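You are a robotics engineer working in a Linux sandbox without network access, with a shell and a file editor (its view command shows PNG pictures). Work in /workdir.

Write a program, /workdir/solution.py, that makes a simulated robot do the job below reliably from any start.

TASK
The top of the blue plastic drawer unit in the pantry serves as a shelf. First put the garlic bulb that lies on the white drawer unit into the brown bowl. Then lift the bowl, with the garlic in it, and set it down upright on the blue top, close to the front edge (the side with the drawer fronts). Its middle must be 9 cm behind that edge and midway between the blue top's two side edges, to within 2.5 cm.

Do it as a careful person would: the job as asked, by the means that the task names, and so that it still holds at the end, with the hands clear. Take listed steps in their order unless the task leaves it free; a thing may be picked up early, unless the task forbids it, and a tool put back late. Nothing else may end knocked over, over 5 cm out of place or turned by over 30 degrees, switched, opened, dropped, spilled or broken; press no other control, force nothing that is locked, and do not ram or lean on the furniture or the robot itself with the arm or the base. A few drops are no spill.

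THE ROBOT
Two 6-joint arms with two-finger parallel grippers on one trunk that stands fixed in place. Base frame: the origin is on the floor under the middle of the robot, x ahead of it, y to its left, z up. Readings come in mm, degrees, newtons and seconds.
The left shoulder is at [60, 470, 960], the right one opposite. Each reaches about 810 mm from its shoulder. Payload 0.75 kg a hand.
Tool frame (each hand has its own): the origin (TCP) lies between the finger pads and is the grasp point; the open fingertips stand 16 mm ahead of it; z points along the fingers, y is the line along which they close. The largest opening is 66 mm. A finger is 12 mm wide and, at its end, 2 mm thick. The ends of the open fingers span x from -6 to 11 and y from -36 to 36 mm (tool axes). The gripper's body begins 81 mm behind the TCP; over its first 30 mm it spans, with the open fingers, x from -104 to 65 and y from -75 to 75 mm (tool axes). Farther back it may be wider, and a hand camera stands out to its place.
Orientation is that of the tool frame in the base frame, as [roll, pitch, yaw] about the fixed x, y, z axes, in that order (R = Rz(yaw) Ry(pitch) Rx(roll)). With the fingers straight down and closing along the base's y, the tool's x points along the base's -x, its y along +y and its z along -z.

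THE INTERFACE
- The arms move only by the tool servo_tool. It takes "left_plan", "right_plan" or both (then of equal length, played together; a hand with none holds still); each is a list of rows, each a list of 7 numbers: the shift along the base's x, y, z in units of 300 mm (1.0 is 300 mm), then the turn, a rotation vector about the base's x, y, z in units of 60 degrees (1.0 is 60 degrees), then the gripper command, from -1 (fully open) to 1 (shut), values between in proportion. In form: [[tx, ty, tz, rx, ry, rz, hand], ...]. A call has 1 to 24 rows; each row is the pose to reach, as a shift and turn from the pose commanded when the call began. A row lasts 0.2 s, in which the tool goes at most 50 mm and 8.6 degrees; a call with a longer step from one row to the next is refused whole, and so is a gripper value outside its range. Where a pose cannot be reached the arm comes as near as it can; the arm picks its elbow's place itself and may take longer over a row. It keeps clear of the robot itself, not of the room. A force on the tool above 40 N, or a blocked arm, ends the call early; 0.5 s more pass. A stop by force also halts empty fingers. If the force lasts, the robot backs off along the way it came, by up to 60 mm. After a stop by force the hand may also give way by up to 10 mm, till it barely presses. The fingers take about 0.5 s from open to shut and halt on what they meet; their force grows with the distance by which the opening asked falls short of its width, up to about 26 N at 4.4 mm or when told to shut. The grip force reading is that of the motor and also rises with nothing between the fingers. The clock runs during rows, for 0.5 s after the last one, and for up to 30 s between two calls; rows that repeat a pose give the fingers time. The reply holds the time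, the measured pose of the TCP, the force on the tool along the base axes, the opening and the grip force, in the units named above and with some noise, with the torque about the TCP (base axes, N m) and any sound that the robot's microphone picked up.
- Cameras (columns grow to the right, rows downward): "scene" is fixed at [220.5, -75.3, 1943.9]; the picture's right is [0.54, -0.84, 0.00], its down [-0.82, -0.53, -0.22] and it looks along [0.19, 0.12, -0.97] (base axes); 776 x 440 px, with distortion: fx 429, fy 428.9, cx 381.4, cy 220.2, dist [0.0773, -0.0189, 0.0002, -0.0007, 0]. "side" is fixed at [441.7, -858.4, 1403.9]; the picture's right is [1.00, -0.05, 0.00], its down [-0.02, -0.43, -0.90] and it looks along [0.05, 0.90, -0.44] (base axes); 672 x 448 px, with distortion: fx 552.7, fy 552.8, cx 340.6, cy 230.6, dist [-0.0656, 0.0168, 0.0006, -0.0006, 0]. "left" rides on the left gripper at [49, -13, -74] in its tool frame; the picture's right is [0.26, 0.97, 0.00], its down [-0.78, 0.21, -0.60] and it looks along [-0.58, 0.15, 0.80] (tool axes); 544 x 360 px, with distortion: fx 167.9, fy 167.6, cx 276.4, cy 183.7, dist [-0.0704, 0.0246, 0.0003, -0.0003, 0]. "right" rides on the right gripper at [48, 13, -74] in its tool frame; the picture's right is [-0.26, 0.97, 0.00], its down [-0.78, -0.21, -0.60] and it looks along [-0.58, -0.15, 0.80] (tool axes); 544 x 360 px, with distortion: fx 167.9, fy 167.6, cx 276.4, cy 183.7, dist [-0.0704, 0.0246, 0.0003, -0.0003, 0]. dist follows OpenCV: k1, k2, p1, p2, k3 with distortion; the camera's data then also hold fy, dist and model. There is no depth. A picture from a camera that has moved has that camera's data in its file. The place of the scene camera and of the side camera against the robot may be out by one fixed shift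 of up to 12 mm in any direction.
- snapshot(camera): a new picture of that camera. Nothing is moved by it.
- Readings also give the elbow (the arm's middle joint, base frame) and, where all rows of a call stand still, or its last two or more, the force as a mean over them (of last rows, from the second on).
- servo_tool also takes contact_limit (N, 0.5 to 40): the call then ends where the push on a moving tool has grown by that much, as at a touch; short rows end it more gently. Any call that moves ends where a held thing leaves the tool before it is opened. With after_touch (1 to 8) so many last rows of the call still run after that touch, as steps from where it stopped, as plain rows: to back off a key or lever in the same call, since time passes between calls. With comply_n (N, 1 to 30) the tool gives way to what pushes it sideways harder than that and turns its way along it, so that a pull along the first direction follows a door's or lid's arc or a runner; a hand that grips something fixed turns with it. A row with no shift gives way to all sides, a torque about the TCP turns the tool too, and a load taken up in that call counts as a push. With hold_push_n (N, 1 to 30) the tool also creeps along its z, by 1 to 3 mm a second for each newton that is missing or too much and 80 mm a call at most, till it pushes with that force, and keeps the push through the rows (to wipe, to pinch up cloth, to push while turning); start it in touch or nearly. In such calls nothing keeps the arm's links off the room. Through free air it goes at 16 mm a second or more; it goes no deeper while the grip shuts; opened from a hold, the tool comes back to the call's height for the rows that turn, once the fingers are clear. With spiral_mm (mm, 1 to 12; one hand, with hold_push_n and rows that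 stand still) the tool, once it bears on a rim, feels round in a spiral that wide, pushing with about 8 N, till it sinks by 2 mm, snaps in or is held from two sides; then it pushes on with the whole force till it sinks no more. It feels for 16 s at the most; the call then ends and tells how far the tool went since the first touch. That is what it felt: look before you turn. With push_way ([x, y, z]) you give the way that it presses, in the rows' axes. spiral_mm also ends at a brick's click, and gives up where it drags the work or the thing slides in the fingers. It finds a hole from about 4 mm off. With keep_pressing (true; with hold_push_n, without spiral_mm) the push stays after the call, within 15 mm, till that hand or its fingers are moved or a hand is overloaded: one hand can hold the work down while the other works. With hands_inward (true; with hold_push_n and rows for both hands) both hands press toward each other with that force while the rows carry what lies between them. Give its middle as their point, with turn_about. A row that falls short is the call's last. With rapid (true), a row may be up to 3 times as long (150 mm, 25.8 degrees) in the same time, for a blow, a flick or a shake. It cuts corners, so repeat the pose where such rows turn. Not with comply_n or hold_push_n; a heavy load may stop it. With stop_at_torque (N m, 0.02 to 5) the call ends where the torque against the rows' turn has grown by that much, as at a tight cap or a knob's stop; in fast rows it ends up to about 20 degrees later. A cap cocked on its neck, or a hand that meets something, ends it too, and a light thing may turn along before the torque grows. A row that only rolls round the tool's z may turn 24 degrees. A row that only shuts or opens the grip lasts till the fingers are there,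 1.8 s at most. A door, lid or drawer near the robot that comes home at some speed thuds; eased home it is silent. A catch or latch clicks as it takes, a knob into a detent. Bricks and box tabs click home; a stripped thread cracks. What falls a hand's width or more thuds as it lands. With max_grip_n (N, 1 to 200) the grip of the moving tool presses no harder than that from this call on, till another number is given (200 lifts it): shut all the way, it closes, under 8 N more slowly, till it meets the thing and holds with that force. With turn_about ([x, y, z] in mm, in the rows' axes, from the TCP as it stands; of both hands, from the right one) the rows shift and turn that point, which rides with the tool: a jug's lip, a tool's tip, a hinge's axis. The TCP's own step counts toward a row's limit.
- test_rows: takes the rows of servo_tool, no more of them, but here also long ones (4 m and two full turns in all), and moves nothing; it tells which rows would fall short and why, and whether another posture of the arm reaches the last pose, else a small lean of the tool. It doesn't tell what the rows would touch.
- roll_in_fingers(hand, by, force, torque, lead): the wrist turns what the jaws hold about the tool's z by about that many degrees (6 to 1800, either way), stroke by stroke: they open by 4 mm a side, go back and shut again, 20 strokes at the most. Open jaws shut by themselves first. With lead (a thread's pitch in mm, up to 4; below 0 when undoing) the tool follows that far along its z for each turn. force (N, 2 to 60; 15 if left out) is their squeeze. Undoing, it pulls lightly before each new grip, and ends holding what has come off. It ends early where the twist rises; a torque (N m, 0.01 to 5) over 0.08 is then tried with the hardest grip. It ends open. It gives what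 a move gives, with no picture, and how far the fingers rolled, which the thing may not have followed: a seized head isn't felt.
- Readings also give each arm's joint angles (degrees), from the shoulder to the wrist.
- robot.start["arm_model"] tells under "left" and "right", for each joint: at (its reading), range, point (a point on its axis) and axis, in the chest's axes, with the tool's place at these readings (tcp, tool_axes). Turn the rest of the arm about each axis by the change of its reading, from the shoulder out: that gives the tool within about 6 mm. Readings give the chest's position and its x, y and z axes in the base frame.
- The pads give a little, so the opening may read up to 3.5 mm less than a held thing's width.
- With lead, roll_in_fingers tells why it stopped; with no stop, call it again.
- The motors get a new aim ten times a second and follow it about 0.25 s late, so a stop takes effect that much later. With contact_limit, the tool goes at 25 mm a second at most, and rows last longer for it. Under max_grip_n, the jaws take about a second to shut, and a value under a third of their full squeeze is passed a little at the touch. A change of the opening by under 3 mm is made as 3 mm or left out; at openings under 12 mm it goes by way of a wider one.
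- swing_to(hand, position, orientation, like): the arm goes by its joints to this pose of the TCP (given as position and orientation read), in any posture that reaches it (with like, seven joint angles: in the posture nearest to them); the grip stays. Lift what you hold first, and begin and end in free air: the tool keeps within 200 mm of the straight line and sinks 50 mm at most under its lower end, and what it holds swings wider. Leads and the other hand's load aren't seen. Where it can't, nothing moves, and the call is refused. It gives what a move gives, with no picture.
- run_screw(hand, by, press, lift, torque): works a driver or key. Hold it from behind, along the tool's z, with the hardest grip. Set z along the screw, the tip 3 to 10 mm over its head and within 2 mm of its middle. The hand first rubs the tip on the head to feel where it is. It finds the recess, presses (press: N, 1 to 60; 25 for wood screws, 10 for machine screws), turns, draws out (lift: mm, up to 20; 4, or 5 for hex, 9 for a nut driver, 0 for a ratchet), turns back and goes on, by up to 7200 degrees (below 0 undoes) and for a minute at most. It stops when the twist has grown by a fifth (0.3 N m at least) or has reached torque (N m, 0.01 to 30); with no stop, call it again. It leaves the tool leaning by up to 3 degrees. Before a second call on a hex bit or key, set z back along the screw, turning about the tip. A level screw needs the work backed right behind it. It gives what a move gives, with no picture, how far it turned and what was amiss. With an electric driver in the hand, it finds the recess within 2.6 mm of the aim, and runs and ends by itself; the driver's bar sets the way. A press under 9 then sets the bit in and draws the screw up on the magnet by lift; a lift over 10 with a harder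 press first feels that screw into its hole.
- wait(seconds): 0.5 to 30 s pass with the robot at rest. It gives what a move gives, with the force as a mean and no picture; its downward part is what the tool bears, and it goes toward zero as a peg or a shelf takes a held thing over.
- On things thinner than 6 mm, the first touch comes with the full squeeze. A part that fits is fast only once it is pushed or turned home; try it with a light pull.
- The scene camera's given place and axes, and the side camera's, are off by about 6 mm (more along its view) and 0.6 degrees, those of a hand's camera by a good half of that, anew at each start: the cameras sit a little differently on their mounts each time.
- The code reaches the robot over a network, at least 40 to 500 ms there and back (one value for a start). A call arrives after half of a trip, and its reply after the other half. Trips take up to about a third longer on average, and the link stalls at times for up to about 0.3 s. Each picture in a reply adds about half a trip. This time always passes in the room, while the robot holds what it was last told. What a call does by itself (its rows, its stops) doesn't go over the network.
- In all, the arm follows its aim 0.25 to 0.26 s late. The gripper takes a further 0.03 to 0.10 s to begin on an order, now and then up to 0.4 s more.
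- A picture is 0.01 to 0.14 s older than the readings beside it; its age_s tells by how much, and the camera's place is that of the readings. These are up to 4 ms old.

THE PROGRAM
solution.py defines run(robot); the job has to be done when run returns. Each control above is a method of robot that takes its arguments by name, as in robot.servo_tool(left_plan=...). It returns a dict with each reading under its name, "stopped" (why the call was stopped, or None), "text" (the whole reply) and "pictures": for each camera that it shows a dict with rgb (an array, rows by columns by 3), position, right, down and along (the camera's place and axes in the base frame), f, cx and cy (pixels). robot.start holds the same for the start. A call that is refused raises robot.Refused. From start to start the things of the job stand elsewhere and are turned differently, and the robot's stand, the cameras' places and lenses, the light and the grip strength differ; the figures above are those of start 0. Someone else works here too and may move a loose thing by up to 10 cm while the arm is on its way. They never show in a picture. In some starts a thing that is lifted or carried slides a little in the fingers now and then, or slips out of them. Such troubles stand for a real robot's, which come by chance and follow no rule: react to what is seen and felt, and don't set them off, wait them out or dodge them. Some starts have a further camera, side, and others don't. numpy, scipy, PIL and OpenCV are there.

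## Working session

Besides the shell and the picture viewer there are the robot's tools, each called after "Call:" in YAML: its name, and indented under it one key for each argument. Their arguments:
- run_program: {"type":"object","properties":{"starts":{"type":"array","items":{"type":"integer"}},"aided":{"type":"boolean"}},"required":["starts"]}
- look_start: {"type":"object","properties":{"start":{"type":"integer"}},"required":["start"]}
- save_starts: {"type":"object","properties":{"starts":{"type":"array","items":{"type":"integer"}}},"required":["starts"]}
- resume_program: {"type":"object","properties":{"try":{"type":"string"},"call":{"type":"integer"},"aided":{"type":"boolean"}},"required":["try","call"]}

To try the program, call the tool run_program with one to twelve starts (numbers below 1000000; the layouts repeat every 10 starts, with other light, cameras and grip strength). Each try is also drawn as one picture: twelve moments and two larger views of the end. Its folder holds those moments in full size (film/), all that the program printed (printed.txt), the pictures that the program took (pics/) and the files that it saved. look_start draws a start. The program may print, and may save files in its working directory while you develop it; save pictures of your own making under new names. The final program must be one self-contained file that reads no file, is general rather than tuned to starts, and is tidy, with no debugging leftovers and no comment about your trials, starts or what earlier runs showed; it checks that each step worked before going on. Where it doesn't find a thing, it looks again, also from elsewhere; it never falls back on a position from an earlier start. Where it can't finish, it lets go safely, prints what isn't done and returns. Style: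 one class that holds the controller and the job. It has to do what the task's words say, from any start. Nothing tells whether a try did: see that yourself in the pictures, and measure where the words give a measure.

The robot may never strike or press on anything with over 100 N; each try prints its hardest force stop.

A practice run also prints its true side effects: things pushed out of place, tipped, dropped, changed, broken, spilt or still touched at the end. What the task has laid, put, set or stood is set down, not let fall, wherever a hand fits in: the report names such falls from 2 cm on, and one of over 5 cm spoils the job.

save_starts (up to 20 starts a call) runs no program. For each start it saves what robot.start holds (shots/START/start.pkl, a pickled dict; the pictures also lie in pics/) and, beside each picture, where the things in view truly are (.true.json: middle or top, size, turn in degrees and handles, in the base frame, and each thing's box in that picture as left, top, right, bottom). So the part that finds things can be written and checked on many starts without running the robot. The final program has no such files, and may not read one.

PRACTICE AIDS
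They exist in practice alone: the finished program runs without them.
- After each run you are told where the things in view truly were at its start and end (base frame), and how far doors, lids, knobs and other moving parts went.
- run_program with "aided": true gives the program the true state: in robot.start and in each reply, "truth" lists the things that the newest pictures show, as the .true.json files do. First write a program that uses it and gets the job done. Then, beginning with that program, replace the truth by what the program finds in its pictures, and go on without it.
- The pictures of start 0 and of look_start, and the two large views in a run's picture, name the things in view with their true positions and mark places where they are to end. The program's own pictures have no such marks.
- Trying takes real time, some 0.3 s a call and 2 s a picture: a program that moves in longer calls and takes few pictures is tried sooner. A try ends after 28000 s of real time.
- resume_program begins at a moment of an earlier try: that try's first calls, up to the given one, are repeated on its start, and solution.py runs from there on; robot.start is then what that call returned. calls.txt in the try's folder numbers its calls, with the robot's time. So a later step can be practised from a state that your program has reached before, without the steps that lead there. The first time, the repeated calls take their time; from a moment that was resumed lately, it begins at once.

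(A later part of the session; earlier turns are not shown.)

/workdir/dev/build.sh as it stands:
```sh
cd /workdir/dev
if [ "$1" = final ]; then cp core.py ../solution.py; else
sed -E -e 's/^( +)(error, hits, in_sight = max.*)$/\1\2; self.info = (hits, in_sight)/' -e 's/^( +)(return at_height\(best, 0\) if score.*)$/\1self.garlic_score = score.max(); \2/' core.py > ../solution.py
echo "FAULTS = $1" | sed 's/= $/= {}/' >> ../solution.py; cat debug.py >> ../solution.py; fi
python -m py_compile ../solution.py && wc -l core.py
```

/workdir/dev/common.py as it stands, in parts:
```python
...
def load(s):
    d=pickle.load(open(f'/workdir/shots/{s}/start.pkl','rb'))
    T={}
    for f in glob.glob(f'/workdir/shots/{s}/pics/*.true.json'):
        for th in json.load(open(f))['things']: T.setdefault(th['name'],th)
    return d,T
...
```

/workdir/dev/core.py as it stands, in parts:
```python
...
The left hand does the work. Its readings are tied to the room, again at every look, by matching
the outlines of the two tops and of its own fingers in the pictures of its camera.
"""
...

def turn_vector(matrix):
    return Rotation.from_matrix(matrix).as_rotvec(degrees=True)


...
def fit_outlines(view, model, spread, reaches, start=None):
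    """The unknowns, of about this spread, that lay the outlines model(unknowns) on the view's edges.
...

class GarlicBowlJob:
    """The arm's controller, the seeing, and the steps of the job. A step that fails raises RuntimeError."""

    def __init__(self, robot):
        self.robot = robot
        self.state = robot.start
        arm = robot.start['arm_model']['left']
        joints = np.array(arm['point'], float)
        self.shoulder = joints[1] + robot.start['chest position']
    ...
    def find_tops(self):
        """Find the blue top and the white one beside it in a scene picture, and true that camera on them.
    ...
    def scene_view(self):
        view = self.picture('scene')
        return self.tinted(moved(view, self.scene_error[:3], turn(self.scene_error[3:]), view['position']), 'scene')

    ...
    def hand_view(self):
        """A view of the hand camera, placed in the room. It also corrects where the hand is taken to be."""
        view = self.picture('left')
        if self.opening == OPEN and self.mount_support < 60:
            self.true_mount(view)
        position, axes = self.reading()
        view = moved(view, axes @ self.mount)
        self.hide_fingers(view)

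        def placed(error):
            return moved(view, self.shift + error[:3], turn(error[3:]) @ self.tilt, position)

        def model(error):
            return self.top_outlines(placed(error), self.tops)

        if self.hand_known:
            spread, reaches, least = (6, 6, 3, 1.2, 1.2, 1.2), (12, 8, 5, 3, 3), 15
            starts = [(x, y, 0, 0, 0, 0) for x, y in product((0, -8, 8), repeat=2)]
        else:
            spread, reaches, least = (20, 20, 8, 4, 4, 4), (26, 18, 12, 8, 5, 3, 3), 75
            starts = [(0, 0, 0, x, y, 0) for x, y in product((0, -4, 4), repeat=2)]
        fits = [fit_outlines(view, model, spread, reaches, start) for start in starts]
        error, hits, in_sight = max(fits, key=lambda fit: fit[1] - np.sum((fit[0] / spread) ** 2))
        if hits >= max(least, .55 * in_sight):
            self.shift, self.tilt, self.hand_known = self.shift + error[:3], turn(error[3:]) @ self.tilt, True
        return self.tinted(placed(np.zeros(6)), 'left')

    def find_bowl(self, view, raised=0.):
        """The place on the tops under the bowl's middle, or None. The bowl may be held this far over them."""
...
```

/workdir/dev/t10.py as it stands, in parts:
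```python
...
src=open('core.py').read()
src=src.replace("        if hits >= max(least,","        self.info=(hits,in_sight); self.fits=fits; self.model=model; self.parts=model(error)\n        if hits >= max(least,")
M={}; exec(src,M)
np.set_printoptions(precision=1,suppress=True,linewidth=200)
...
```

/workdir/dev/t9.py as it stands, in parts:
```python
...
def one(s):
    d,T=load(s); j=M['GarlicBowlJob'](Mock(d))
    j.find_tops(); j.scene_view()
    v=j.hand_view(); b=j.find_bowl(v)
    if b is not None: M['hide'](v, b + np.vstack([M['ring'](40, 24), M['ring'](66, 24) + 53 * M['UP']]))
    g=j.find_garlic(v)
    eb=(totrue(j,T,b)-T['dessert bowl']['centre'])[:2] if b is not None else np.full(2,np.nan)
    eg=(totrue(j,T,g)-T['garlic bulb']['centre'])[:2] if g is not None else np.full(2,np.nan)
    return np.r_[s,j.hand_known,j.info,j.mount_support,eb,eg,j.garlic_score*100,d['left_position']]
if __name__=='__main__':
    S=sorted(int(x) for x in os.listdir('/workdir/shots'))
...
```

```bash
cd /workdir/dev; cat > t11.py <<'E'
"""First hand fit under artificial room offsets, on the real first look of earlier runs (and start pictures)."""
from common import load, montage, pickle
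import sys,time,os,glob
import numpy as np
from multiprocessing import Pool
src=open(sys.argv[1]).read()
src=src.replace("        if hits >= max(least,","        self.info=(hits,in_sight)\n        if hits >= max(least,")
M={}; exec(src,M)
np.set_printoptions(precision=1,suppress=True,linewidth=200)
class Mock:
    def __init__(s,d,pics): s.start=d; s.pics=pics
    def snapshot(s,camera): return dict(pictures=s.pics)
def cases():
    for f in sorted(glob.glob('/workdir/runs/*/log.pkl')):
        yield f
def one(f):
    if isinstance(f,int):
        d,T=load(f); pics=d['pictures']; state=d
    else:
        L=pickle.load(open(f,'rb')); d=L['start']
        sc=[e for e in L['log'] if e['cam']=='scene']; lf=[e for e in L['log'] if e['cam']=='left']
        if not sc or not lf or abs(np.array(lf[0]['state']['left_position'])-(260,400,1130)).max()>25: return []
        pics=dict(scene=sc[0]['pic'],left=lf[0]['pic']); state=lf[0]['state']
    out=[]
    j=M['GarlicBowlJob'](Mock(d,pics)); j.state=state
    if not j.find_tops(): print(f,'no tops'); return []
    b0=j.find_bowl(j.scene_view())
    for off in OFFS:
        j.shift,j.tilt,j.hand_known=np.array([*off,0.]),np.eye(3),False
        t=time.time(); v=j.hand_view(); t=time.time()-t
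        b=j.find_bowl(v)
        out.append((str(f)[-22:-8] if not isinstance(f,int) else f,off,j.hand_known,*j.info,np.nan if b is None or b0 is None else M['apart'](b,b0),t,j.shift.copy(),M['turn_vector'](j.tilt)))
    return out
OFFS=[(0,0),(0,25),(0,-25),(25,0),(-25,0)] if sys.argv[2]=='runs' else [(0,0)]
if __name__=='__main__':
    S=list(cases()) if sys.argv[2]=='runs' else sorted(int(x) for x in os.listdir('/workdir/shots'))
    with Pool(2) as p: R=sum(p.map(one,S),[])
    for r in R:
        if not r[2] or r[5]>10: print(*r)
    K=[r for r in R if r[2] and not r[5]>10]
    q=np.array([r[3]/r[4] for r in K])
    print(len(R),'good',len(K),'wrong',sum(r[2] and r[5]>10 for r in R),'ratio pct',np.percentile(q,[0,1,5,25,50])*100,'hits',np.percentile([r[3] for r in K],[0,1,5,50]),'time',np.mean([r[6] for r in R]))
    Z=np.array([np.r_[r[7],r[8]] for r in K if r[1]==(0,0)]); print(Z.mean(0),Z.std(0),Z.min(0),Z.max(0))
E
export OMP_NUM_THREADS=1 OPENBLAS_NUM_THREADS=1; time python t11.py core.py runs
```

```text
multiprocessing.pool.RemoteTraceback: 
"""
Traceback (most recent call last):
  File "/workdir/dev/t11.py", line 20, in one
    L=pickle.load(open(f,'rb')); d=L['start']
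                                   ~^^^^^^^^^
TypeError: list indices must be integers or slices, not str
"""

The above exception was the direct cause of the following exception:

Traceback (most recent call last):
  File "/workdir/dev/t11.py", line 37, in <module>
    with Pool(2) as p: R=sum(p.map(one,S),[])
                             ~~~~~^^^^^^^
TypeError: list indices must be integers or slices, not str

real	0m36.189s
user	1m0.424s
sys	0m1.269s
```

```bash
cd /workdir/dev; sed -i "s/L=pickle.load(open(f,'rb')); d=L\['start'\]/L=pickle.load(open(f,'rb'))\n        if not isinstance(L,dict) or 'start' not in L: return []\n        d=L['start']/" t11.py; export OMP_NUM_THREADS=1 OPENBLAS_NUM_THREADS=1; time python t11.py core.py runs
```

```text
s/009_start109 (0, 0) False 74 75 nan 0.25850439071655273 [0. 0. 0.] [0. 0. 0.]
s/009_start109 (0, 25) False 74 75 nan 0.22970867156982422 [ 0. 25.  0.] [0. 0. 0.]
s/009_start109 (0, -25) False 74 75 nan 0.23277521133422852 [  0. -25.   0.] [0. 0. 0.]
s/009_start109 (-25, 0) False 74 75 nan 0.2089529037475586 [-25.   0.   0.] [0. 0. 0.]
s/012_start126 (0, 25) True 84 129 39.54341562204639 0.22791552543640137 [-8.6 22.5  1.8] [-1.8 -4.1  0.6]
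s/014_start109 (0, 25) False 74 74 nan 0.21294498443603516 [ 0. 25.  0.] [0. 0. 0.]
275 good 269 wrong 1 ratio pct [77.5 78.4 81.8 98.4 99.2] hits [ 75.   75.   78.8 116. ] time 0.22038992795077236
[ 1.4  1.1  1.6  0.6 -0.3  0.9] [7.6 8.2 1.6 1.5 1.7 1.8] [-13.3 -23.4  -3.5  -2.   -4.2  -3.2] [15.7 17.1  4.3  3.3  2.3  3.4]
real	0m38.492s
user	1m11.976s
sys	0m1.843s
```

```bash
cd /workdir/dev; python - <<'E'
s=open('core.py').read()
old=s[s.index("        if self.hand_known:\n            spread, reaches"):s.index("            self.shift, self.tilt, self.hand_known = self.shift + error[:3]")]
new='''        if self.hand_known:
            spread, reaches, least, share = (6, 6, 3, 1.2, 1.2, 1.2), (12, 8, 5, 3, 3), 15, .55
            starts = [(x, y, 0, 0, 0, 0) for x, y in product((0, -8, 8), repeat=2)]
        else:
            spread, reaches, least, share = (20, 20, 8, 4, 4, 4), (26, 18, 12, 8, 5, 3, 3), 75, .72
            starts = [(0, 8 * aside, 0, x, y, 0) for aside, x, y in product((0, -4, 4), repeat=3)]
        fits = [fit_outlines(view, model, spread, reaches, start) for start in starts]
        error, hits, in_sight = max(fits, key=lambda fit: fit[1] - np.sum((fit[0] / spread) ** 2))
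        if hits >= max(least, share * in_sight):
'''
open('core.py','w').write(s.replace(old,new))
E
export OMP_NUM_THREADS=1 OPENBLAS_NUM_THREADS=1; time python t11.py core.py runs; time python t11.py core.py shots
```

```text
s/009_start109 (0, 0) False 74 75 nan 0.6047523021697998 [0. 0. 0.] [0. 0. 0.]
s/009_start109 (0, 25) False 74 75 nan 0.6042182445526123 [ 0. 25.  0.] [0. 0. 0.]
s/009_start109 (0, -25) False 74 75 nan 0.6399168968200684 [  0. -25.   0.] [0. 0. 0.]
s/009_start109 (-25, 0) False 74 75 nan 0.6344084739685059 [-25.   0.   0.] [0. 0. 0.]
s/014_start109 (0, 25) False 74 74 nan 0.641493558883667 [ 0. 25.  0.] [0. 0. 0.]
275 good 270 wrong 0 ratio pct [77.5 78.4 81.8 98.4 99.2] hits [ 75.   75.   78.9 116. ] time 0.6250131789120761
[ 1.4  1.1  1.6  0.6 -0.3  0.9] [7.6 8.2 1.6 1.5 1.7 1.8] [-13.3 -23.4  -3.5  -2.   -4.2  -3.2] [15.7 17.   4.3  3.3  2.3  3.4]
0 (0, 0) False 66 63 10.868759532136265 0.6182084083557129 [0. 0. 0.] [0. 0. 0.]
96 (0, 0) False 9 13 nan 0.5893685817718506 [0. 0. 0.] [0. 0. 0.]
5009 (0, 0) False 80 120 44.470416832890464 0.6124324798583984 [0. 0. 0.] [0. 0. 0.]
5043 (0, 0) False 74 78 4.889007603675993 0.5989930629730225 [0. 0. 0.] [0. 0. 0.]
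5056 (0, 0) False 0 0 nan 0.5756092071533203 [0. 0. 0.] [0. 0. 0.]
5130 (0, 0) False 59 59 6.302559924953677 0.5778796672821045 [0. 0. 0.] [0. 0. 0.]
300 good 294 wrong 0 ratio pct [77.4 84.2 88.1 92.2 94.9] hits [ 76.   84.8  96.7 118. ] time 0.6087254842122396
[ 0.1  0.8  1.8  0.5 -0.6  0.9] [9.4 9.2 2.1 1.7 1.7 1.8] [-26.8 -20.   -8.5  -3.5  -4.7  -4.2] [32.2 31.2 14.3  3.6  2.5  3.9]
real	1m35.111s
user	2m59.658s
sys	0m2.039s

real	2m1.998s
user	3m46.911s
sys	0m7.769s
```

```bash
cd /workdir/dev; python - <<'E'
s=open('core.py').read()
old="starts = [(0, 8 * aside, 0, x, y, 0) for aside, x, y in product((0, -4, 4), repeat=3)]"
new="starts = list(product([0], (0, -32, 32), [0], (0, -4, 4), (0, -4, 4), [0]))"
assert old in s
s=s.replace(old,new)
old="starts = [(x, y, 0, 0, 0, 0) for x, y in product((0, -8, 8), repeat=2)]"
new="starts = product((0, -8, 8), (0, -8, 8), [0], [0], [0], [0])"
assert old in s
s=s.replace(old,new).replace("starts = list(product([0], (0, -32, 32), [0], (0, -4, 4), (0, -4, 4), [0]))","starts = product([0], (0, -32, 32), [0], (0, -4, 4), (0, -4, 4), [0])")
open('core.py','w').write(s)
E
cd ..; sh dev/build.sh final; awk 'length>120' solution.py; sed -n '/def hand_view/,/def find_bowl/p' solution.py
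```

```text
740 core.py
    def hand_view(self):
        """A view of the hand camera, placed in the room. It also corrects where the hand is taken to be."""
        view = self.picture('left')
        if self.opening == OPEN and self.mount_support < 60:
            self.true_mount(view)
        position, axes = self.reading()
        view = moved(view, axes @ self.mount)
        self.hide_fingers(view)

        def placed(error):
            return moved(view, self.shift + error[:3], turn(error[3:]) @ self.tilt, position)

        def model(error):
            return self.top_outlines(placed(error), self.tops)

        if self.hand_known:
            spread, reaches, least, share = (6, 6, 3, 1.2, 1.2, 1.2), (12, 8, 5, 3, 3), 15, .55
            starts = product((0, -8, 8), (0, -8, 8), [0], [0], [0], [0])
        else:
            spread, reaches, least, share = (20, 20, 8, 4, 4, 4), (26, 18, 12, 8, 5, 3, 3), 75, .72
            starts = product([0], (0, -32, 32), [0], (0, -4, 4), (0, -4, 4), [0])
        fits = [fit_outlines(view, model, spread, reaches, start) for start in starts]
        error, hits, in_sight = max(fits, key=lambda fit: fit[1] - np.sum((fit[0] / spread) ** 2))
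        if hits >= max(least, share * in_sight):
            self.shift, self.tilt, self.hand_known = self.shift + error[:3], turn(error[3:]) @ self.tilt, True
        return self.tinted(placed(np.zeros(6)), 'left')

    def find_bowl(self, view, raised=0.):
```

Call:
run_program:
  starts: [27181,5191,5009,5079,5086,5196,5157,5192]

```text
start 27181: the program ran to its end; ended at 156 s after 95 calls; force stops 0; side effects: none; picture: runs/030_start27181/film.png
truly, at the start (base frame, mm): garlic bulb middle [672.0, 250.0, 898.0], turned 56.0 degrees; dessert bowl middle [504.0, 188.0, 907.0], turned 23.0 degrees; party drawers top top [545.0, -120.0, 880.0], turned -90.0 degrees; milk powder tin middle [467.0, 224.0, 725.0], turned 106.0 degrees; top party drawers party drawer middle [537.0, -120.0, 729.0], slid to 0.0 (shut 0.0, open 304.0)
truly, at the end (base frame, mm): garlic bulb middle [427.0, -116.0, 902.0], turned 48.0 degrees; dessert bowl middle [440.0, -118.0, 907.0], turned -9.0 degrees; party drawers top top [545.0, -120.0, 880.0], turned -90.0 degrees
truly, parts that move: top party drawers party drawer slides from 0 (shut) to 304 (open) mm: 0 at the start, 0 to 0 on the way, 0 at the end; top drawer tower drawer slides from 0 (shut) to 304 (open) mm: -0 at the start, -0 to -0 on the way, -0 at the end; second drawer tower drawer slides from 0 (shut) to 304 (open) mm: 0 at the start, 0 to 0 on the way, 0 at the end; second party drawers party drawer slides from 0 (shut) to 304 (open) mm: 0 at the start, 0 to 0 on the way, 0 at the end
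Trying again: the bowl has moved.
The bowl leaves no room to grip the garlic: moving it aside.
Done: the bowl stands 2 mm from its place, with the garlic in it.

start 5191: the program ran to its end; ended at 149 s after 92 calls; force stops 0; side effects: none; picture: runs/030_start5191/film.png
truly, at the start (base frame, mm): garlic bulb middle [672.0, 250.0, 898.0], turned 56.0 degrees; dessert bowl middle [504.0, 188.0, 907.0], turned 23.0 degrees; party drawers top top [545.0, -120.0, 880.0], turned -90.0 degrees; milk powder tin middle [467.0, 224.0, 725.0], turned 106.0 degrees; top party drawers party drawer middle [537.0, -120.0, 729.0], slid to 0.0 (shut 0.0, open 304.0); top drawer tower drawer middle [537.0, 300.0, 729.0], slid to -0.0 (shut 0.0, open 304.0)
truly, at the end (base frame, mm): garlic bulb middle [433.0, -117.0, 902.0], turned 35.0 degrees; dessert bowl middle [442.0, -121.0, 907.0], turned -13.0 degrees; party drawers top top [545.0, -120.0, 880.0], turned -90.0 degrees
truly, parts that move: top party drawers party drawer slides from 0 (shut) to 304 (open) mm: 0 at the start, 0 to 0 on the way, 0 at the end; top drawer tower drawer slides from 0 (shut) to 304 (open) mm: -0 at the start, -0 to -0 on the way, -0 at the end; second drawer tower drawer slides from 0 (shut) to 304 (open) mm: 0 at the start, 0 to 0 on the way, 0 at the end; second party drawers party drawer slides from 0 (shut) to 304 (open) mm: 0 at the start, 0 to 0 on the way, 0 at the end
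Trying again: the bowl has moved.
The bowl leaves no room to grip the garlic: moving it aside.
Done: the bowl stands 4 mm from its place, with the garlic in it.

start 5009: the program ran to its end; ended at 99 s after 60 calls; force stops 0; side effects: none; picture: runs/030_start5009/film.png
truly, at the start (base frame, mm): garlic bulb middle [573.0, 178.0, 898.0], turned 127.0 degrees; dessert bowl middle [436.0, 165.0, 907.0], turned -22.0 degrees; party drawers top top [545.0, -120.0, 880.0], turned -90.0 degrees; milk powder tin middle [467.0, 224.0, 725.0], turned 106.0 degrees; top drawer tower drawer middle [537.0, 300.0, 729.0], slid to -0.0 (shut 0.0, open 304.0); milk powder tin middle [617.0, 226.0, 725.0], turned 172.0 degrees; top party drawers party drawer middle [537.0, -120.0, 729.0], slid to 0.0 (shut 0.0, open 304.0)
truly, at the end (base frame, mm): garlic bulb middle [431.0, -112.0, 902.0], turned 128.0 degrees; dessert bowl middle [438.0, -117.0, 907.0], turned -41.0 degrees; party drawers top top [545.0, -120.0, 880.0], turned -90.0 degrees
truly, parts that move: top drawer tower drawer slides from 0 (shut) to 304 (open) mm: -0 at the start, -0 to -0 on the way, -0 at the end; top party drawers party drawer slides from 0 (shut) to 304 (open) mm: 0 at the start, 0 to 0 on the way, 0 at the end; second drawer tower drawer slides from 0 (shut) to 304 (open) mm: 0 at the start, 0 to 0 on the way, 0 at the end; second party drawers party drawer slides from 0 (shut) to 304 (open) mm: 0 at the start, 0 to 0 on the way, 0 at the end
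Done: the bowl stands 3 mm from its place, with the garlic in it.

start 5079: the program ran to its end; ended at 100 s after 60 calls; force stops 0; side effects: none; picture: runs/030_start5079/film.png
truly, at the start (base frame, mm): garlic bulb middle [573.0, 178.0, 898.0], turned 127.0 degrees; dessert bowl middle [436.0, 165.0, 907.0], turned -22.0 degrees; party drawers top top [545.0, -120.0, 880.0], turned -90.0 degrees; milk powder tin middle [467.0, 224.0, 725.0], turned 106.0 degrees; top party drawers party drawer middle [537.0, -120.0, 729.0], slid to 0.0 (shut 0.0, open 304.0)
truly, at the end (base frame, mm): garlic bulb middle [439.0, -116.0, 902.0], turned 130.0 degrees; dessert bowl middle [440.0, -119.0, 907.0], turned -41.0 degrees; party drawers top top [545.0, -120.0, 880.0], turned -90.0 degrees
truly, parts that move: top party drawers party drawer slides from 0 (shut) to 304 (open) mm: 0 at the start, 0 to 0 on the way, 0 at the end; top drawer tower drawer slides from 0 (shut) to 304 (open) mm: -0 at the start, -0 to -0 on the way, -0 at the end; second drawer tower drawer slides from 0 (shut) to 304 (open) mm: 0 at the start, 0 to 0 on the way, 0 at the end; second party drawers party drawer slides from 0 (shut) to 304 (open) mm: 0 at the start, 0 to 0 on the way, 0 at the end
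Done: the bowl stands 2 mm from its place, with the garlic in it.

start 5086: the program ran to its end; ended at 96 s after 63 calls; force stops 0; side effects: none; picture: runs/030_start5086/film.png
truly, at the start (base frame, mm): garlic bulb middle [700.0, 313.0, 898.0], turned -114.0 degrees; dessert bowl middle [452.0, 290.0, 907.0], turned 22.0 degrees; party drawers top top [545.0, -70.0, 880.0], turned -90.0 degrees; top drawer tower drawer middle [537.0, 350.0, 729.0], slid to -0.0 (shut 0.0, open 304.0)
truly, at the end (base frame, mm): garlic bulb middle [444.0, -75.0, 902.0], turned -148.0 degrees; dessert bowl middle [444.0, -71.0, 907.0], turned -9.0 degrees; party drawers top top [545.0, -70.0, 880.0], turned -90.0 degrees
truly, parts that move: top drawer tower drawer slides from 0 (shut) to 304 (open) mm: -0 at the start, -0 to -0 on the way, -0 at the end; second drawer tower drawer slides from 0 (shut) to 304 (open) mm: 0 at the start, 0 to 0 on the way, 0 at the end; top party drawers party drawer slides from 0 (shut) to 304 (open) mm: 0 at the start, 0 to 0 on the way, 0 at the end; second party drawers party drawer slides from 0 (shut) to 304 (open) mm: 0 at the start, 0 to 0 on the way, 0 at the end
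Done: the bowl stands 5 mm from its place, with the garlic in it.

start 5196: the program ran to its end; ended at 101 s after 64 calls; force stops 0; side effects: none; picture: runs/030_start5196/film.png
truly, at the start (base frame, mm): garlic bulb middle [700.0, 313.0, 898.0], turned -114.0 degrees; dessert bowl middle [452.0, 290.0, 907.0], turned 22.0 degrees; party drawers top top [545.0, -70.0, 880.0], turned -90.0 degrees
truly, at the end (base frame, mm): garlic bulb middle [428.0, -63.0, 902.0], turned -139.0 degrees; dessert bowl middle [440.0, -70.0, 907.0], turned -8.0 degrees; party drawers top top [545.0, -70.0, 880.0], turned -90.0 degrees
truly, parts that move: top drawer tower drawer slides from 0 (shut) to 304 (open) mm: -0 at the start, -0 to -0 on the way, -0 at the end; second drawer tower drawer slides from 0 (shut) to 304 (open) mm: 0 at the start, 0 to 0 on the way, 0 at the end; top party drawers party drawer slides from 0 (shut) to 304 (open) mm: 0 at the start, 0 to 0 on the way, 0 at the end; second party drawers party drawer slides from 0 (shut) to 304 (open) mm: 0 at the start, 0 to 0 on the way, 0 at the end
Done: the bowl stands 1 mm from its place, with the garlic in it.

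start 5157: the program ran to its end; ended at 100 s after 60 calls; force stops 0; side effects: none; picture: runs/030_start5157/film.png
truly, at the start (base frame, mm): garlic bulb middle [604.0, 133.0, 898.0], turned 150.0 degrees; dessert bowl middle [427.0, 249.0, 907.0], turned 88.0 degrees; party drawers top top [495.0, -120.0, 880.0], turned -90.0 degrees; top drawer tower drawer middle [487.0, 300.0, 729.0], slid to -0.0 (shut 0.0, open 304.0); milk powder tin middle [417.0, 224.0, 725.0], turned 106.0 degrees; milk powder tin middle [566.0, 375.0, 725.0], turned 94.0 degrees; milk powder tin middle [567.0, 226.0, 725.0], turned 172.0 degrees; top party drawers party drawer middle [487.0, -120.0, 729.0], slid to 0.0 (shut 0.0, open 304.0)
truly, at the end (base frame, mm): garlic bulb middle [384.0, -113.0, 902.0], turned 158.0 degrees; dessert bowl middle [387.0, -120.0, 907.0], turned 64.0 degrees; party drawers top top [495.0, -120.0, 880.0], turned -90.0 degrees
truly, parts that move: top drawer tower drawer slides from 0 (shut) to 304 (open) mm: -0 at the start, -0 to -0 on the way, -0 at the end; top party drawers party drawer slides from 0 (shut) to 304 (open) mm: 0 at the start, 0 to 0 on the way, 0 at the end; second drawer tower drawer slides from 0 (shut) to 304 (open) mm: 0 at the start, 0 to 0 on the way, 0 at the end; second party drawers party drawer slides from 0 (shut) to 304 (open) mm: 0 at the start, 0 to 0 on the way, 0 at the end
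Done: the bowl stands 2 mm from its place, with the garlic in it.

start 5192: the program ran to its end; ended at 111 s after 63 calls; force stops 0; side effects: none; picture: runs/030_start5192/film.png
truly, at the start (base frame, mm): garlic bulb middle [521.0, 219.0, 898.0], turned -132.0 degrees; dessert bowl middle [405.0, 261.0, 907.0], turned -89.0 degrees; party drawers top top [495.0, -120.0, 880.0], turned -90.0 degrees; top drawer tower drawer middle [487.0, 300.0, 729.0], slid to -0.0 (shut 0.0, open 304.0); milk powder tin middle [417.0, 224.0, 725.0], turned 106.0 degrees; milk powder tin middle [566.0, 375.0, 725.0], turned 94.0 degrees; milk powder tin middle [567.0, 226.0, 725.0], turned 172.0 degrees
truly, at the end (base frame, mm): garlic bulb middle [389.0, -115.0, 902.0], turned -144.0 degrees; dessert bowl middle [387.0, -123.0, 907.0], turned -107.0 degrees; party drawers top top [495.0, -120.0, 880.0], turned -90.0 degrees
truly, parts that move: top drawer tower drawer slides from 0 (shut) to 304 (open) mm: -0 at the start, -0 to -0 on the way, -0 at the end; top party drawers party drawer slides from 0 (shut) to 304 (open) mm: 0 at the start, 0 to 0 on the way, 0 at the end; second drawer tower drawer slides from 0 (shut) to 304 (open) mm: 0 at the start, 0 to 0 on the way, 0 at the end; second party drawers party drawer slides from 0 (shut) to 304 (open) mm: 0 at the start, 0 to 0 on the way, 0 at the end
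Done: the bowl stands 3 mm from its place, with the garlic in it.
```

Call:
run_program:
  starts: [710230,482911,935572,264083,118754,650395,377146,829607,543218,196429,905861,331775]

```text
start 710230: the program ran to its end; ended at 110 s after 62 calls; force stops 0; side effects: none; picture: runs/031_start710230/film.png
truly, at the start (base frame, mm): garlic bulb middle [602.0, 263.0, 898.0], turned 59.0 degrees; dessert bowl middle [436.0, 281.0, 907.0], turned 178.0 degrees; party drawers top top [495.0, -120.0, 880.0], turned -90.0 degrees; pantry window lever middle [650.0, -685.0, 1327.0], turned to 25.0 degrees (shut 0.0, open 60.0)
truly, at the end (base frame, mm): garlic bulb middle [383.0, -110.0, 902.0], turned -4.0 degrees; dessert bowl middle [390.0, -116.0, 907.0], turned 139.0 degrees; party drawers top top [495.0, -120.0, 880.0], turned -90.0 degrees
truly, parts that move: pantry window lever turns from 0 (shut) to 60 (open) degrees: 25 at the start, 25 to 25 on the way, 25 at the end; top drawer tower drawer slides from 0 (shut) to 304 (open) mm: -0 at the start, -0 to -0 on the way, -0 at the end; second drawer tower drawer slides from 0 (shut) to 304 (open) mm: 0 at the start, 0 to 0 on the way, 0 at the end; top party drawers party drawer slides from 0 (shut) to 304 (open) mm: 0 at the start, 0 to 0 on the way, 0 at the end; second party drawers party drawer slides from 0 (shut) to 304 (open) mm: 0 at the start, 0 to 0 on the way, 0 at the end
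Done: the bowl stands 4 mm from its place, with the garlic in it.

start 482911: the program ran to its end; ended at 103 s after 60 calls; force stops 0; side effects: none; picture: runs/031_start482911/film.png
truly, at the start (base frame, mm): garlic bulb middle [672.0, 250.0, 898.0], turned 56.0 degrees; dessert bowl middle [504.0, 188.0, 907.0], turned 23.0 degrees; party drawers top top [545.0, -120.0, 880.0], turned -90.0 degrees; milk powder tin middle [467.0, 224.0, 725.0], turned 106.0 degrees; top drawer tower drawer middle [537.0, 300.0, 729.0], slid to -0.0 (shut 0.0, open 304.0); top party drawers party drawer middle [537.0, -120.0, 729.0], slid to 0.0 (shut 0.0, open 304.0)
truly, at the end (base frame, mm): garlic bulb middle [426.0, -133.0, 904.0], turned 70.0 degrees; dessert bowl middle [441.0, -124.0, 907.0], turned -8.0 degrees; party drawers top top [545.0, -120.0, 880.0], turned -90.0 degrees
truly, parts that move: top drawer tower drawer slides from 0 (shut) to 304 (open) mm: -0 at the start, -0 to -0 on the way, -0 at the end; top party drawers party drawer slides from 0 (shut) to 304 (open) mm: 0 at the start, 0 to 0 on the way, 0 at the end; second drawer tower drawer slides from 0 (shut) to 304 (open) mm: 0 at the start, 0 to 0 on the way, 0 at the end; second party drawers party drawer slides from 0 (shut) to 304 (open) mm: 0 at the start, 0 to 0 on the way, 0 at the end
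Done: the bowl stands 4 mm from its place, with the garlic in it.

start 935572: the program ran to its end; ended at 100 s after 60 calls; force stops 0; side effects: none; picture: runs/031_start935572/film.png
truly, at the start (base frame, mm): garlic bulb middle [521.0, 219.0, 898.0], turned -132.0 degrees; dessert bowl middle [405.0, 261.0, 907.0], turned -89.0 degrees; party drawers top top [495.0, -120.0, 880.0], turned -90.0 degrees; milk powder tin middle [417.0, 224.0, 725.0], turned 106.0 degrees; top drawer tower drawer middle [487.0, 300.0, 729.0], slid to -0.0 (shut 0.0, open 304.0); top party drawers party drawer middle [487.0, -120.0, 729.0], slid to 0.0 (shut 0.0, open 304.0); milk powder tin middle [567.0, 226.0, 725.0], turned 172.0 degrees
truly, at the end (base frame, mm): garlic bulb middle [388.0, -118.0, 902.0], turned -144.0 degrees; dessert bowl middle [392.0, -122.0, 907.0], turned -119.0 degrees; party drawers top top [495.0, -120.0, 880.0], turned -90.0 degrees
truly, parts that move: top drawer tower drawer slides from 0 (shut) to 304 (open) mm: -0 at the start, -0 to -0 on the way, -0 at the end; top party drawers party drawer slides from 0 (shut) to 304 (open) mm: 0 at the start, 0 to 0 on the way, 0 at the end; second drawer tower drawer slides from 0 (shut) to 304 (open) mm: 0 at the start, 0 to 0 on the way, 0 at the end; second party drawers party drawer slides from 0 (shut) to 304 (open) mm: 0 at the start, 0 to 0 on the way, 0 at the end
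Done: the bowl stands 3 mm from its place, with the garlic in it.

start 264083: the program ran to its end; ended at 102 s after 65 calls; force stops 0; side effects: none; picture: runs/031_start264083/film.png
truly, at the start (base frame, mm): garlic bulb middle [647.0, 134.0, 898.0], turned -55.0 degrees; dessert bowl middle [416.0, 210.0, 907.0], turned 10.0 degrees; party drawers top top [495.0, -120.0, 880.0], turned -90.0 degrees; milk powder tin middle [417.0, 224.0, 725.0], turned 106.0 degrees; top drawer tower drawer middle [487.0, 300.0, 729.0], slid to -0.0 (shut 0.0, open 304.0); top party drawers party drawer middle [487.0, -120.0, 729.0], slid to 0.0 (shut 0.0, open 304.0)
truly, at the end (base frame, mm): garlic bulb middle [372.0, -115.0, 902.0], turned -63.0 degrees; dessert bowl middle [390.0, -121.0, 907.0], turned -14.0 degrees; party drawers top top [495.0, -120.0, 880.0], turned -90.0 degrees
truly, parts that move: top drawer tower drawer slides from 0 (shut) to 304 (open) mm: -0 at the start, -0 to -0 on the way, -0 at the end; top party drawers party drawer slides from 0 (shut) to 304 (open) mm: 0 at the start, 0 to 0 on the way, 0 at the end; second drawer tower drawer slides from 0 (shut) to 304 (open) mm: 0 at the start, 0 to 0 on the way, 0 at the end; second party drawers party drawer slides from 0 (shut) to 304 (open) mm: 0 at the start, 0 to 0 on the way, 0 at the end
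Done: the bowl stands 2 mm from its place, with the garlic in it.

start 118754: the program ran to its end; ended at 102 s after 62 calls; force stops 0; side effects: none; picture: runs/031_start118754/film.png
truly, at the start (base frame, mm): garlic bulb middle [585.0, 205.0, 898.0], turned -135.0 degrees; dessert bowl middle [423.0, 259.0, 907.0], turned 71.0 degrees; party drawers top top [495.0, -120.0, 880.0], turned -90.0 degrees; top party drawers party drawer middle [487.0, -120.0, 729.0], slid to 0.0 (shut 0.0, open 304.0); milk powder tin middle [417.0, 224.0, 725.0], turned 106.0 degrees
truly, at the end (base frame, mm): garlic bulb middle [380.0, -120.0, 902.0], turned -166.0 degrees; dessert bowl middle [387.0, -124.0, 907.0], turned 43.0 degrees; party drawers top top [495.0, -120.0, 880.0], turned -90.0 degrees
truly, parts that move: top party drawers party drawer slides from 0 (shut) to 304 (open) mm: 0 at the start, 0 to 0 on the way, 0 at the end; top drawer tower drawer slides from 0 (shut) to 304 (open) mm: -0 at the start, -0 to -0 on the way, -0 at the end; second drawer tower drawer slides from 0 (shut) to 304 (open) mm: 0 at the start, 0 to 0 on the way, 0 at the end; second party drawers party drawer slides from 0 (shut) to 304 (open) mm: 0 at the start, 0 to 0 on the way, 0 at the end
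Done: the bowl stands 5 mm from its place, with the garlic in it.

start 650395: the program ran to its end; ended at 98 s after 63 calls; force stops 0; side effects: none; picture: runs/031_start650395/film.png
truly, at the start (base frame, mm): garlic bulb middle [591.0, 320.0, 898.0], turned 90.0 degrees; dessert bowl middle [441.0, 311.0, 907.0], turned 161.0 degrees; party drawers top top [495.0, -70.0, 880.0], turned -90.0 degrees; top party drawers party drawer middle [487.0, -70.0, 729.0], slid to 0.0 (shut 0.0, open 304.0)
truly, at the end (base frame, mm): garlic bulb middle [388.0, -63.0, 902.0], turned 32.0 degrees; dessert bowl middle [387.0, -71.0, 907.0], turned 130.0 degrees; party drawers top top [495.0, -70.0, 880.0], turned -90.0 degrees
truly, parts that move: top party drawers party drawer slides from 0 (shut) to 304 (open) mm: 0 at the start, 0 to 0 on the way, 0 at the end; top drawer tower drawer slides from 0 (shut) to 304 (open) mm: -0 at the start, -0 to -0 on the way, -0 at the end; second drawer tower drawer slides from 0 (shut) to 304 (open) mm: 0 at the start, 0 to 0 on the way, 0 at the end; second party drawers party drawer slides from 0 (shut) to 304 (open) mm: 0 at the start, 0 to 0 on the way, 0 at the end
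Done: the bowl stands 2 mm from its place, with the garlic in it.

start 377146: the program ran to its end; ended at 100 s after 63 calls; force stops 0; side effects: none; picture: runs/031_start377146/film.png
truly, at the start (base frame, mm): garlic bulb middle [700.0, 313.0, 898.0], turned -114.0 degrees; dessert bowl middle [452.0, 290.0, 907.0], turned 22.0 degrees; party drawers top top [545.0, -70.0, 880.0], turned -90.0 degrees; cassava flour bag middle [178.0, 909.0, 1303.0], turned 0.0 degrees; cassava flour bag middle [179.0, 912.0, 1349.0], turned 3.0 degrees; cassava flour bag middle [21.0, 908.0, 1303.0], turned -2.0 degrees; tapioca starch bag middle [334.0, 913.0, 1300.0], turned 3.0 degrees; corn flake meal bag middle [120.0, 898.0, 910.0]; cassava flour bag middle [21.0, 906.0, 1349.0], turned -2.0 degrees; tapioca starch bag middle [335.0, 904.0, 1340.0], turned 1.0 degrees; sugar bag middle [312.0, 902.0, 911.0]; cassava flour bag middle [24.0, 908.0, 1395.0], turned -1.0 degrees; tapioca starch bag middle [337.0, 906.0, 1420.0], turned 3.0 degrees; cassava flour bag middle [23.0, 905.0, 1441.0], turned 0.0 degrees; bean bag middle [-70.0, 898.0, 910.0]; corn flake meal bag middle [-134.0, 909.0, 1300.0], turned -3.0 degrees
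truly, at the end (base frame, mm): garlic bulb middle [440.0, -69.0, 902.0], turned -142.0 degrees; dessert bowl middle [443.0, -72.0, 907.0], turned -7.0 degrees; party drawers top top [545.0, -70.0, 880.0], turned -90.0 degrees
truly, parts that move: top drawer tower drawer slides from 0 (shut) to 304 (open) mm: -0 at the start, -0 to -0 on the way, -0 at the end; second drawer tower drawer slides from 0 (shut) to 304 (open) mm: 0 at the start, 0 to 0 on the way, 0 at the end; top party drawers party drawer slides from 0 (shut) to 304 (open) mm: 0 at the start, 0 to 0 on the way, 0 at the end; second party drawers party drawer slides from 0 (shut) to 304 (open) mm: 0 at the start, 0 to 0 on the way, 0 at the end
Done: the bowl stands 3 mm from its place, with the garlic in it.

start 829607: the program ran to its end; ended at 102 s after 62 calls; force stops 0; side effects: none; picture: runs/031_start829607/film.png
truly, at the start (base frame, mm): garlic bulb middle [604.0, 133.0, 898.0], turned 150.0 degrees; dessert bowl middle [427.0, 249.0, 907.0], turned 88.0 degrees; party drawers top top [495.0, -120.0, 880.0], turned -90.0 degrees; milk powder tin middle [417.0, 224.0, 725.0], turned 106.0 degrees; top drawer tower drawer middle [487.0, 300.0, 729.0], slid to -0.0 (shut 0.0, open 304.0); milk powder tin middle [567.0, 226.0, 725.0], turned 172.0 degrees; milk powder tin middle [566.0, 375.0, 725.0], turned 94.0 degrees
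truly, at the end (base frame, mm): garlic bulb middle [385.0, -103.0, 902.0], turned -122.0 degrees; dessert bowl middle [386.0, -119.0, 907.0], turned 73.0 degrees; party drawers top top [495.0, -120.0, 880.0], turned -90.0 degrees
truly, parts that move: top drawer tower drawer slides from 0 (shut) to 304 (open) mm: -0 at the start, -0 to -0 on the way, -0 at the end; top party drawers party drawer slides from 0 (shut) to 304 (open) mm: 0 at the start, 0 to 0 on the way, 0 at the end; second drawer tower drawer slides from 0 (shut) to 304 (open) mm: 0 at the start, 0 to 0 on the way, 0 at the end; second party drawers party drawer slides from 0 (shut) to 304 (open) mm: 0 at the start, 0 to 0 on the way, 0 at the end
Done: the bowl stands 4 mm from its place, with the garlic in it.

start 543218: the program ran to its end; ended at 120 s after 65 calls; force stops 0; side effects: none; picture: runs/031_start543218/film.png
truly, at the start (base frame, mm): garlic bulb middle [660.0, 191.0, 898.0], turned -159.0 degrees; dessert bowl middle [403.0, 265.0, 907.0], turned -109.0 degrees; party drawers top top [495.0, -70.0, 880.0], turned -90.0 degrees; top party drawers party drawer middle [487.0, -70.0, 729.0], slid to 0.0 (shut 0.0, open 304.0)
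truly, at the end (base frame, mm): garlic bulb middle [378.0, -68.0, 902.0], turned 176.0 degrees; dessert bowl middle [386.0, -73.0, 907.0], turned -134.0 degrees; party drawers top top [495.0, -70.0, 880.0], turned -90.0 degrees
truly, parts that move: top party drawers party drawer slides from 0 (shut) to 304 (open) mm: 0 at the start, 0 to 0 on the way, 0 at the end; top drawer tower drawer slides from 0 (shut) to 304 (open) mm: -0 at the start, -0 to -0 on the way, -0 at the end; second drawer tower drawer slides from 0 (shut) to 304 (open) mm: 0 at the start, 0 to 0 on the way, 0 at the end; second party drawers party drawer slides from 0 (shut) to 304 (open) mm: 0 at the start, 0 to 0 on the way, 0 at the end
Done: the bowl stands 4 mm from its place, with the garlic in it.

start 196429: the program ran to its end; ended at 97 s after 62 calls; force stops 0; side effects: none; picture: runs/031_start196429/film.png
truly, at the start (base frame, mm): garlic bulb middle [573.0, 178.0, 898.0], turned 127.0 degrees; dessert bowl middle [436.0, 165.0, 907.0], turned -22.0 degrees; party drawers top top [545.0, -120.0, 880.0], turned -90.0 degrees; milk powder tin middle [467.0, 224.0, 725.0], turned 106.0 degrees; top drawer tower drawer middle [537.0, 300.0, 729.0], slid to -0.0 (shut 0.0, open 304.0); milk powder tin middle [617.0, 226.0, 725.0], turned 172.0 degrees; top party drawers party drawer middle [537.0, -120.0, 729.0], slid to 0.0 (shut 0.0, open 304.0)
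truly, at the end (base frame, mm): garlic bulb middle [439.0, -145.0, 904.0], turned 119.0 degrees; dessert bowl middle [439.0, -125.0, 907.0], turned -43.0 degrees; party drawers top top [545.0, -120.0, 880.0], turned -90.0 degrees
truly, parts that move: top drawer tower drawer slides from 0 (shut) to 304 (open) mm: -0 at the start, -0 to -0 on the way, -0 at the end; top party drawers party drawer slides from 0 (shut) to 304 (open) mm: 0 at the start, 0 to 0 on the way, 0 at the end; second drawer tower drawer slides from 0 (shut) to 304 (open) mm: 0 at the start, 0 to 0 on the way, 0 at the end; second party drawers party drawer slides from 0 (shut) to 304 (open) mm: 0 at the start, 0 to 0 on the way, 0 at the end
Done: the bowl stands 4 mm from its place, with the garlic in it.

start 905861: the program ran to its end; ended at 95 s after 62 calls; force stops 0; side effects: none; picture: runs/031_start905861/film.png
truly, at the start (base frame, mm): garlic bulb middle [672.0, 250.0, 898.0], turned 56.0 degrees; dessert bowl middle [504.0, 188.0, 907.0], turned 23.0 degrees; party drawers top top [545.0, -120.0, 880.0], turned -90.0 degrees; top party drawers party drawer middle [537.0, -120.0, 729.0], slid to 0.0 (shut 0.0, open 304.0); milk powder tin middle [467.0, 224.0, 725.0], turned 106.0 degrees
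truly, at the end (base frame, mm): garlic bulb middle [421.0, -116.0, 902.0], turned 84.0 degrees; dessert bowl middle [437.0, -123.0, 907.0], turned 1.0 degrees; party drawers top top [545.0, -120.0, 880.0], turned -90.0 degrees
truly, parts that move: top party drawers party drawer slides from 0 (shut) to 304 (open) mm: 0 at the start, 0 to 0 on the way, 0 at the end; top drawer tower drawer slides from 0 (shut) to 304 (open) mm: -0 at the start, -0 to -0 on the way, -0 at the end; second drawer tower drawer slides from 0 (shut) to 304 (open) mm: 0 at the start, 0 to 0 on the way, 0 at the end; second party drawers party drawer slides from 0 (shut) to 304 (open) mm: 0 at the start, 0 to 0 on the way, 0 at the end
Done: the bowl stands 4 mm from its place, with the garlic in it.

start 331775: the program ran to its end; ended at 101 s after 63 calls; force stops 0; side effects: none; picture: runs/031_start331775/film.png
truly, at the start (base frame, mm): garlic bulb middle [591.0, 320.0, 898.0], turned 90.0 degrees; dessert bowl middle [441.0, 311.0, 907.0], turned 161.0 degrees; party drawers top top [495.0, -70.0, 880.0], turned -90.0 degrees
truly, at the end (base frame, mm): garlic bulb middle [383.0, -70.0, 902.0], turned 114.0 degrees; dessert bowl middle [389.0, -72.0, 907.0], turned 133.0 degrees; party drawers top top [495.0, -70.0, 880.0], turned -90.0 degrees
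truly, parts that move: top drawer tower drawer slides from 0 (shut) to 304 (open) mm: -0 at the start, -0 to -0 on the way, -0 at the end; second drawer tower drawer slides from 0 (shut) to 304 (open) mm: 0 at the start, 0 to 0 on the way, 0 at the end; top party drawers party drawer slides from 0 (shut) to 304 (open) mm: 0 at the start, 0 to 0 on the way, 0 at the end; second party drawers party drawer slides from 0 (shut) to 304 (open) mm: 0 at the start, 0 to 0 on the way, 0 at the end
Done: the bowl stands 1 mm from its place, with the garlic in it.
```

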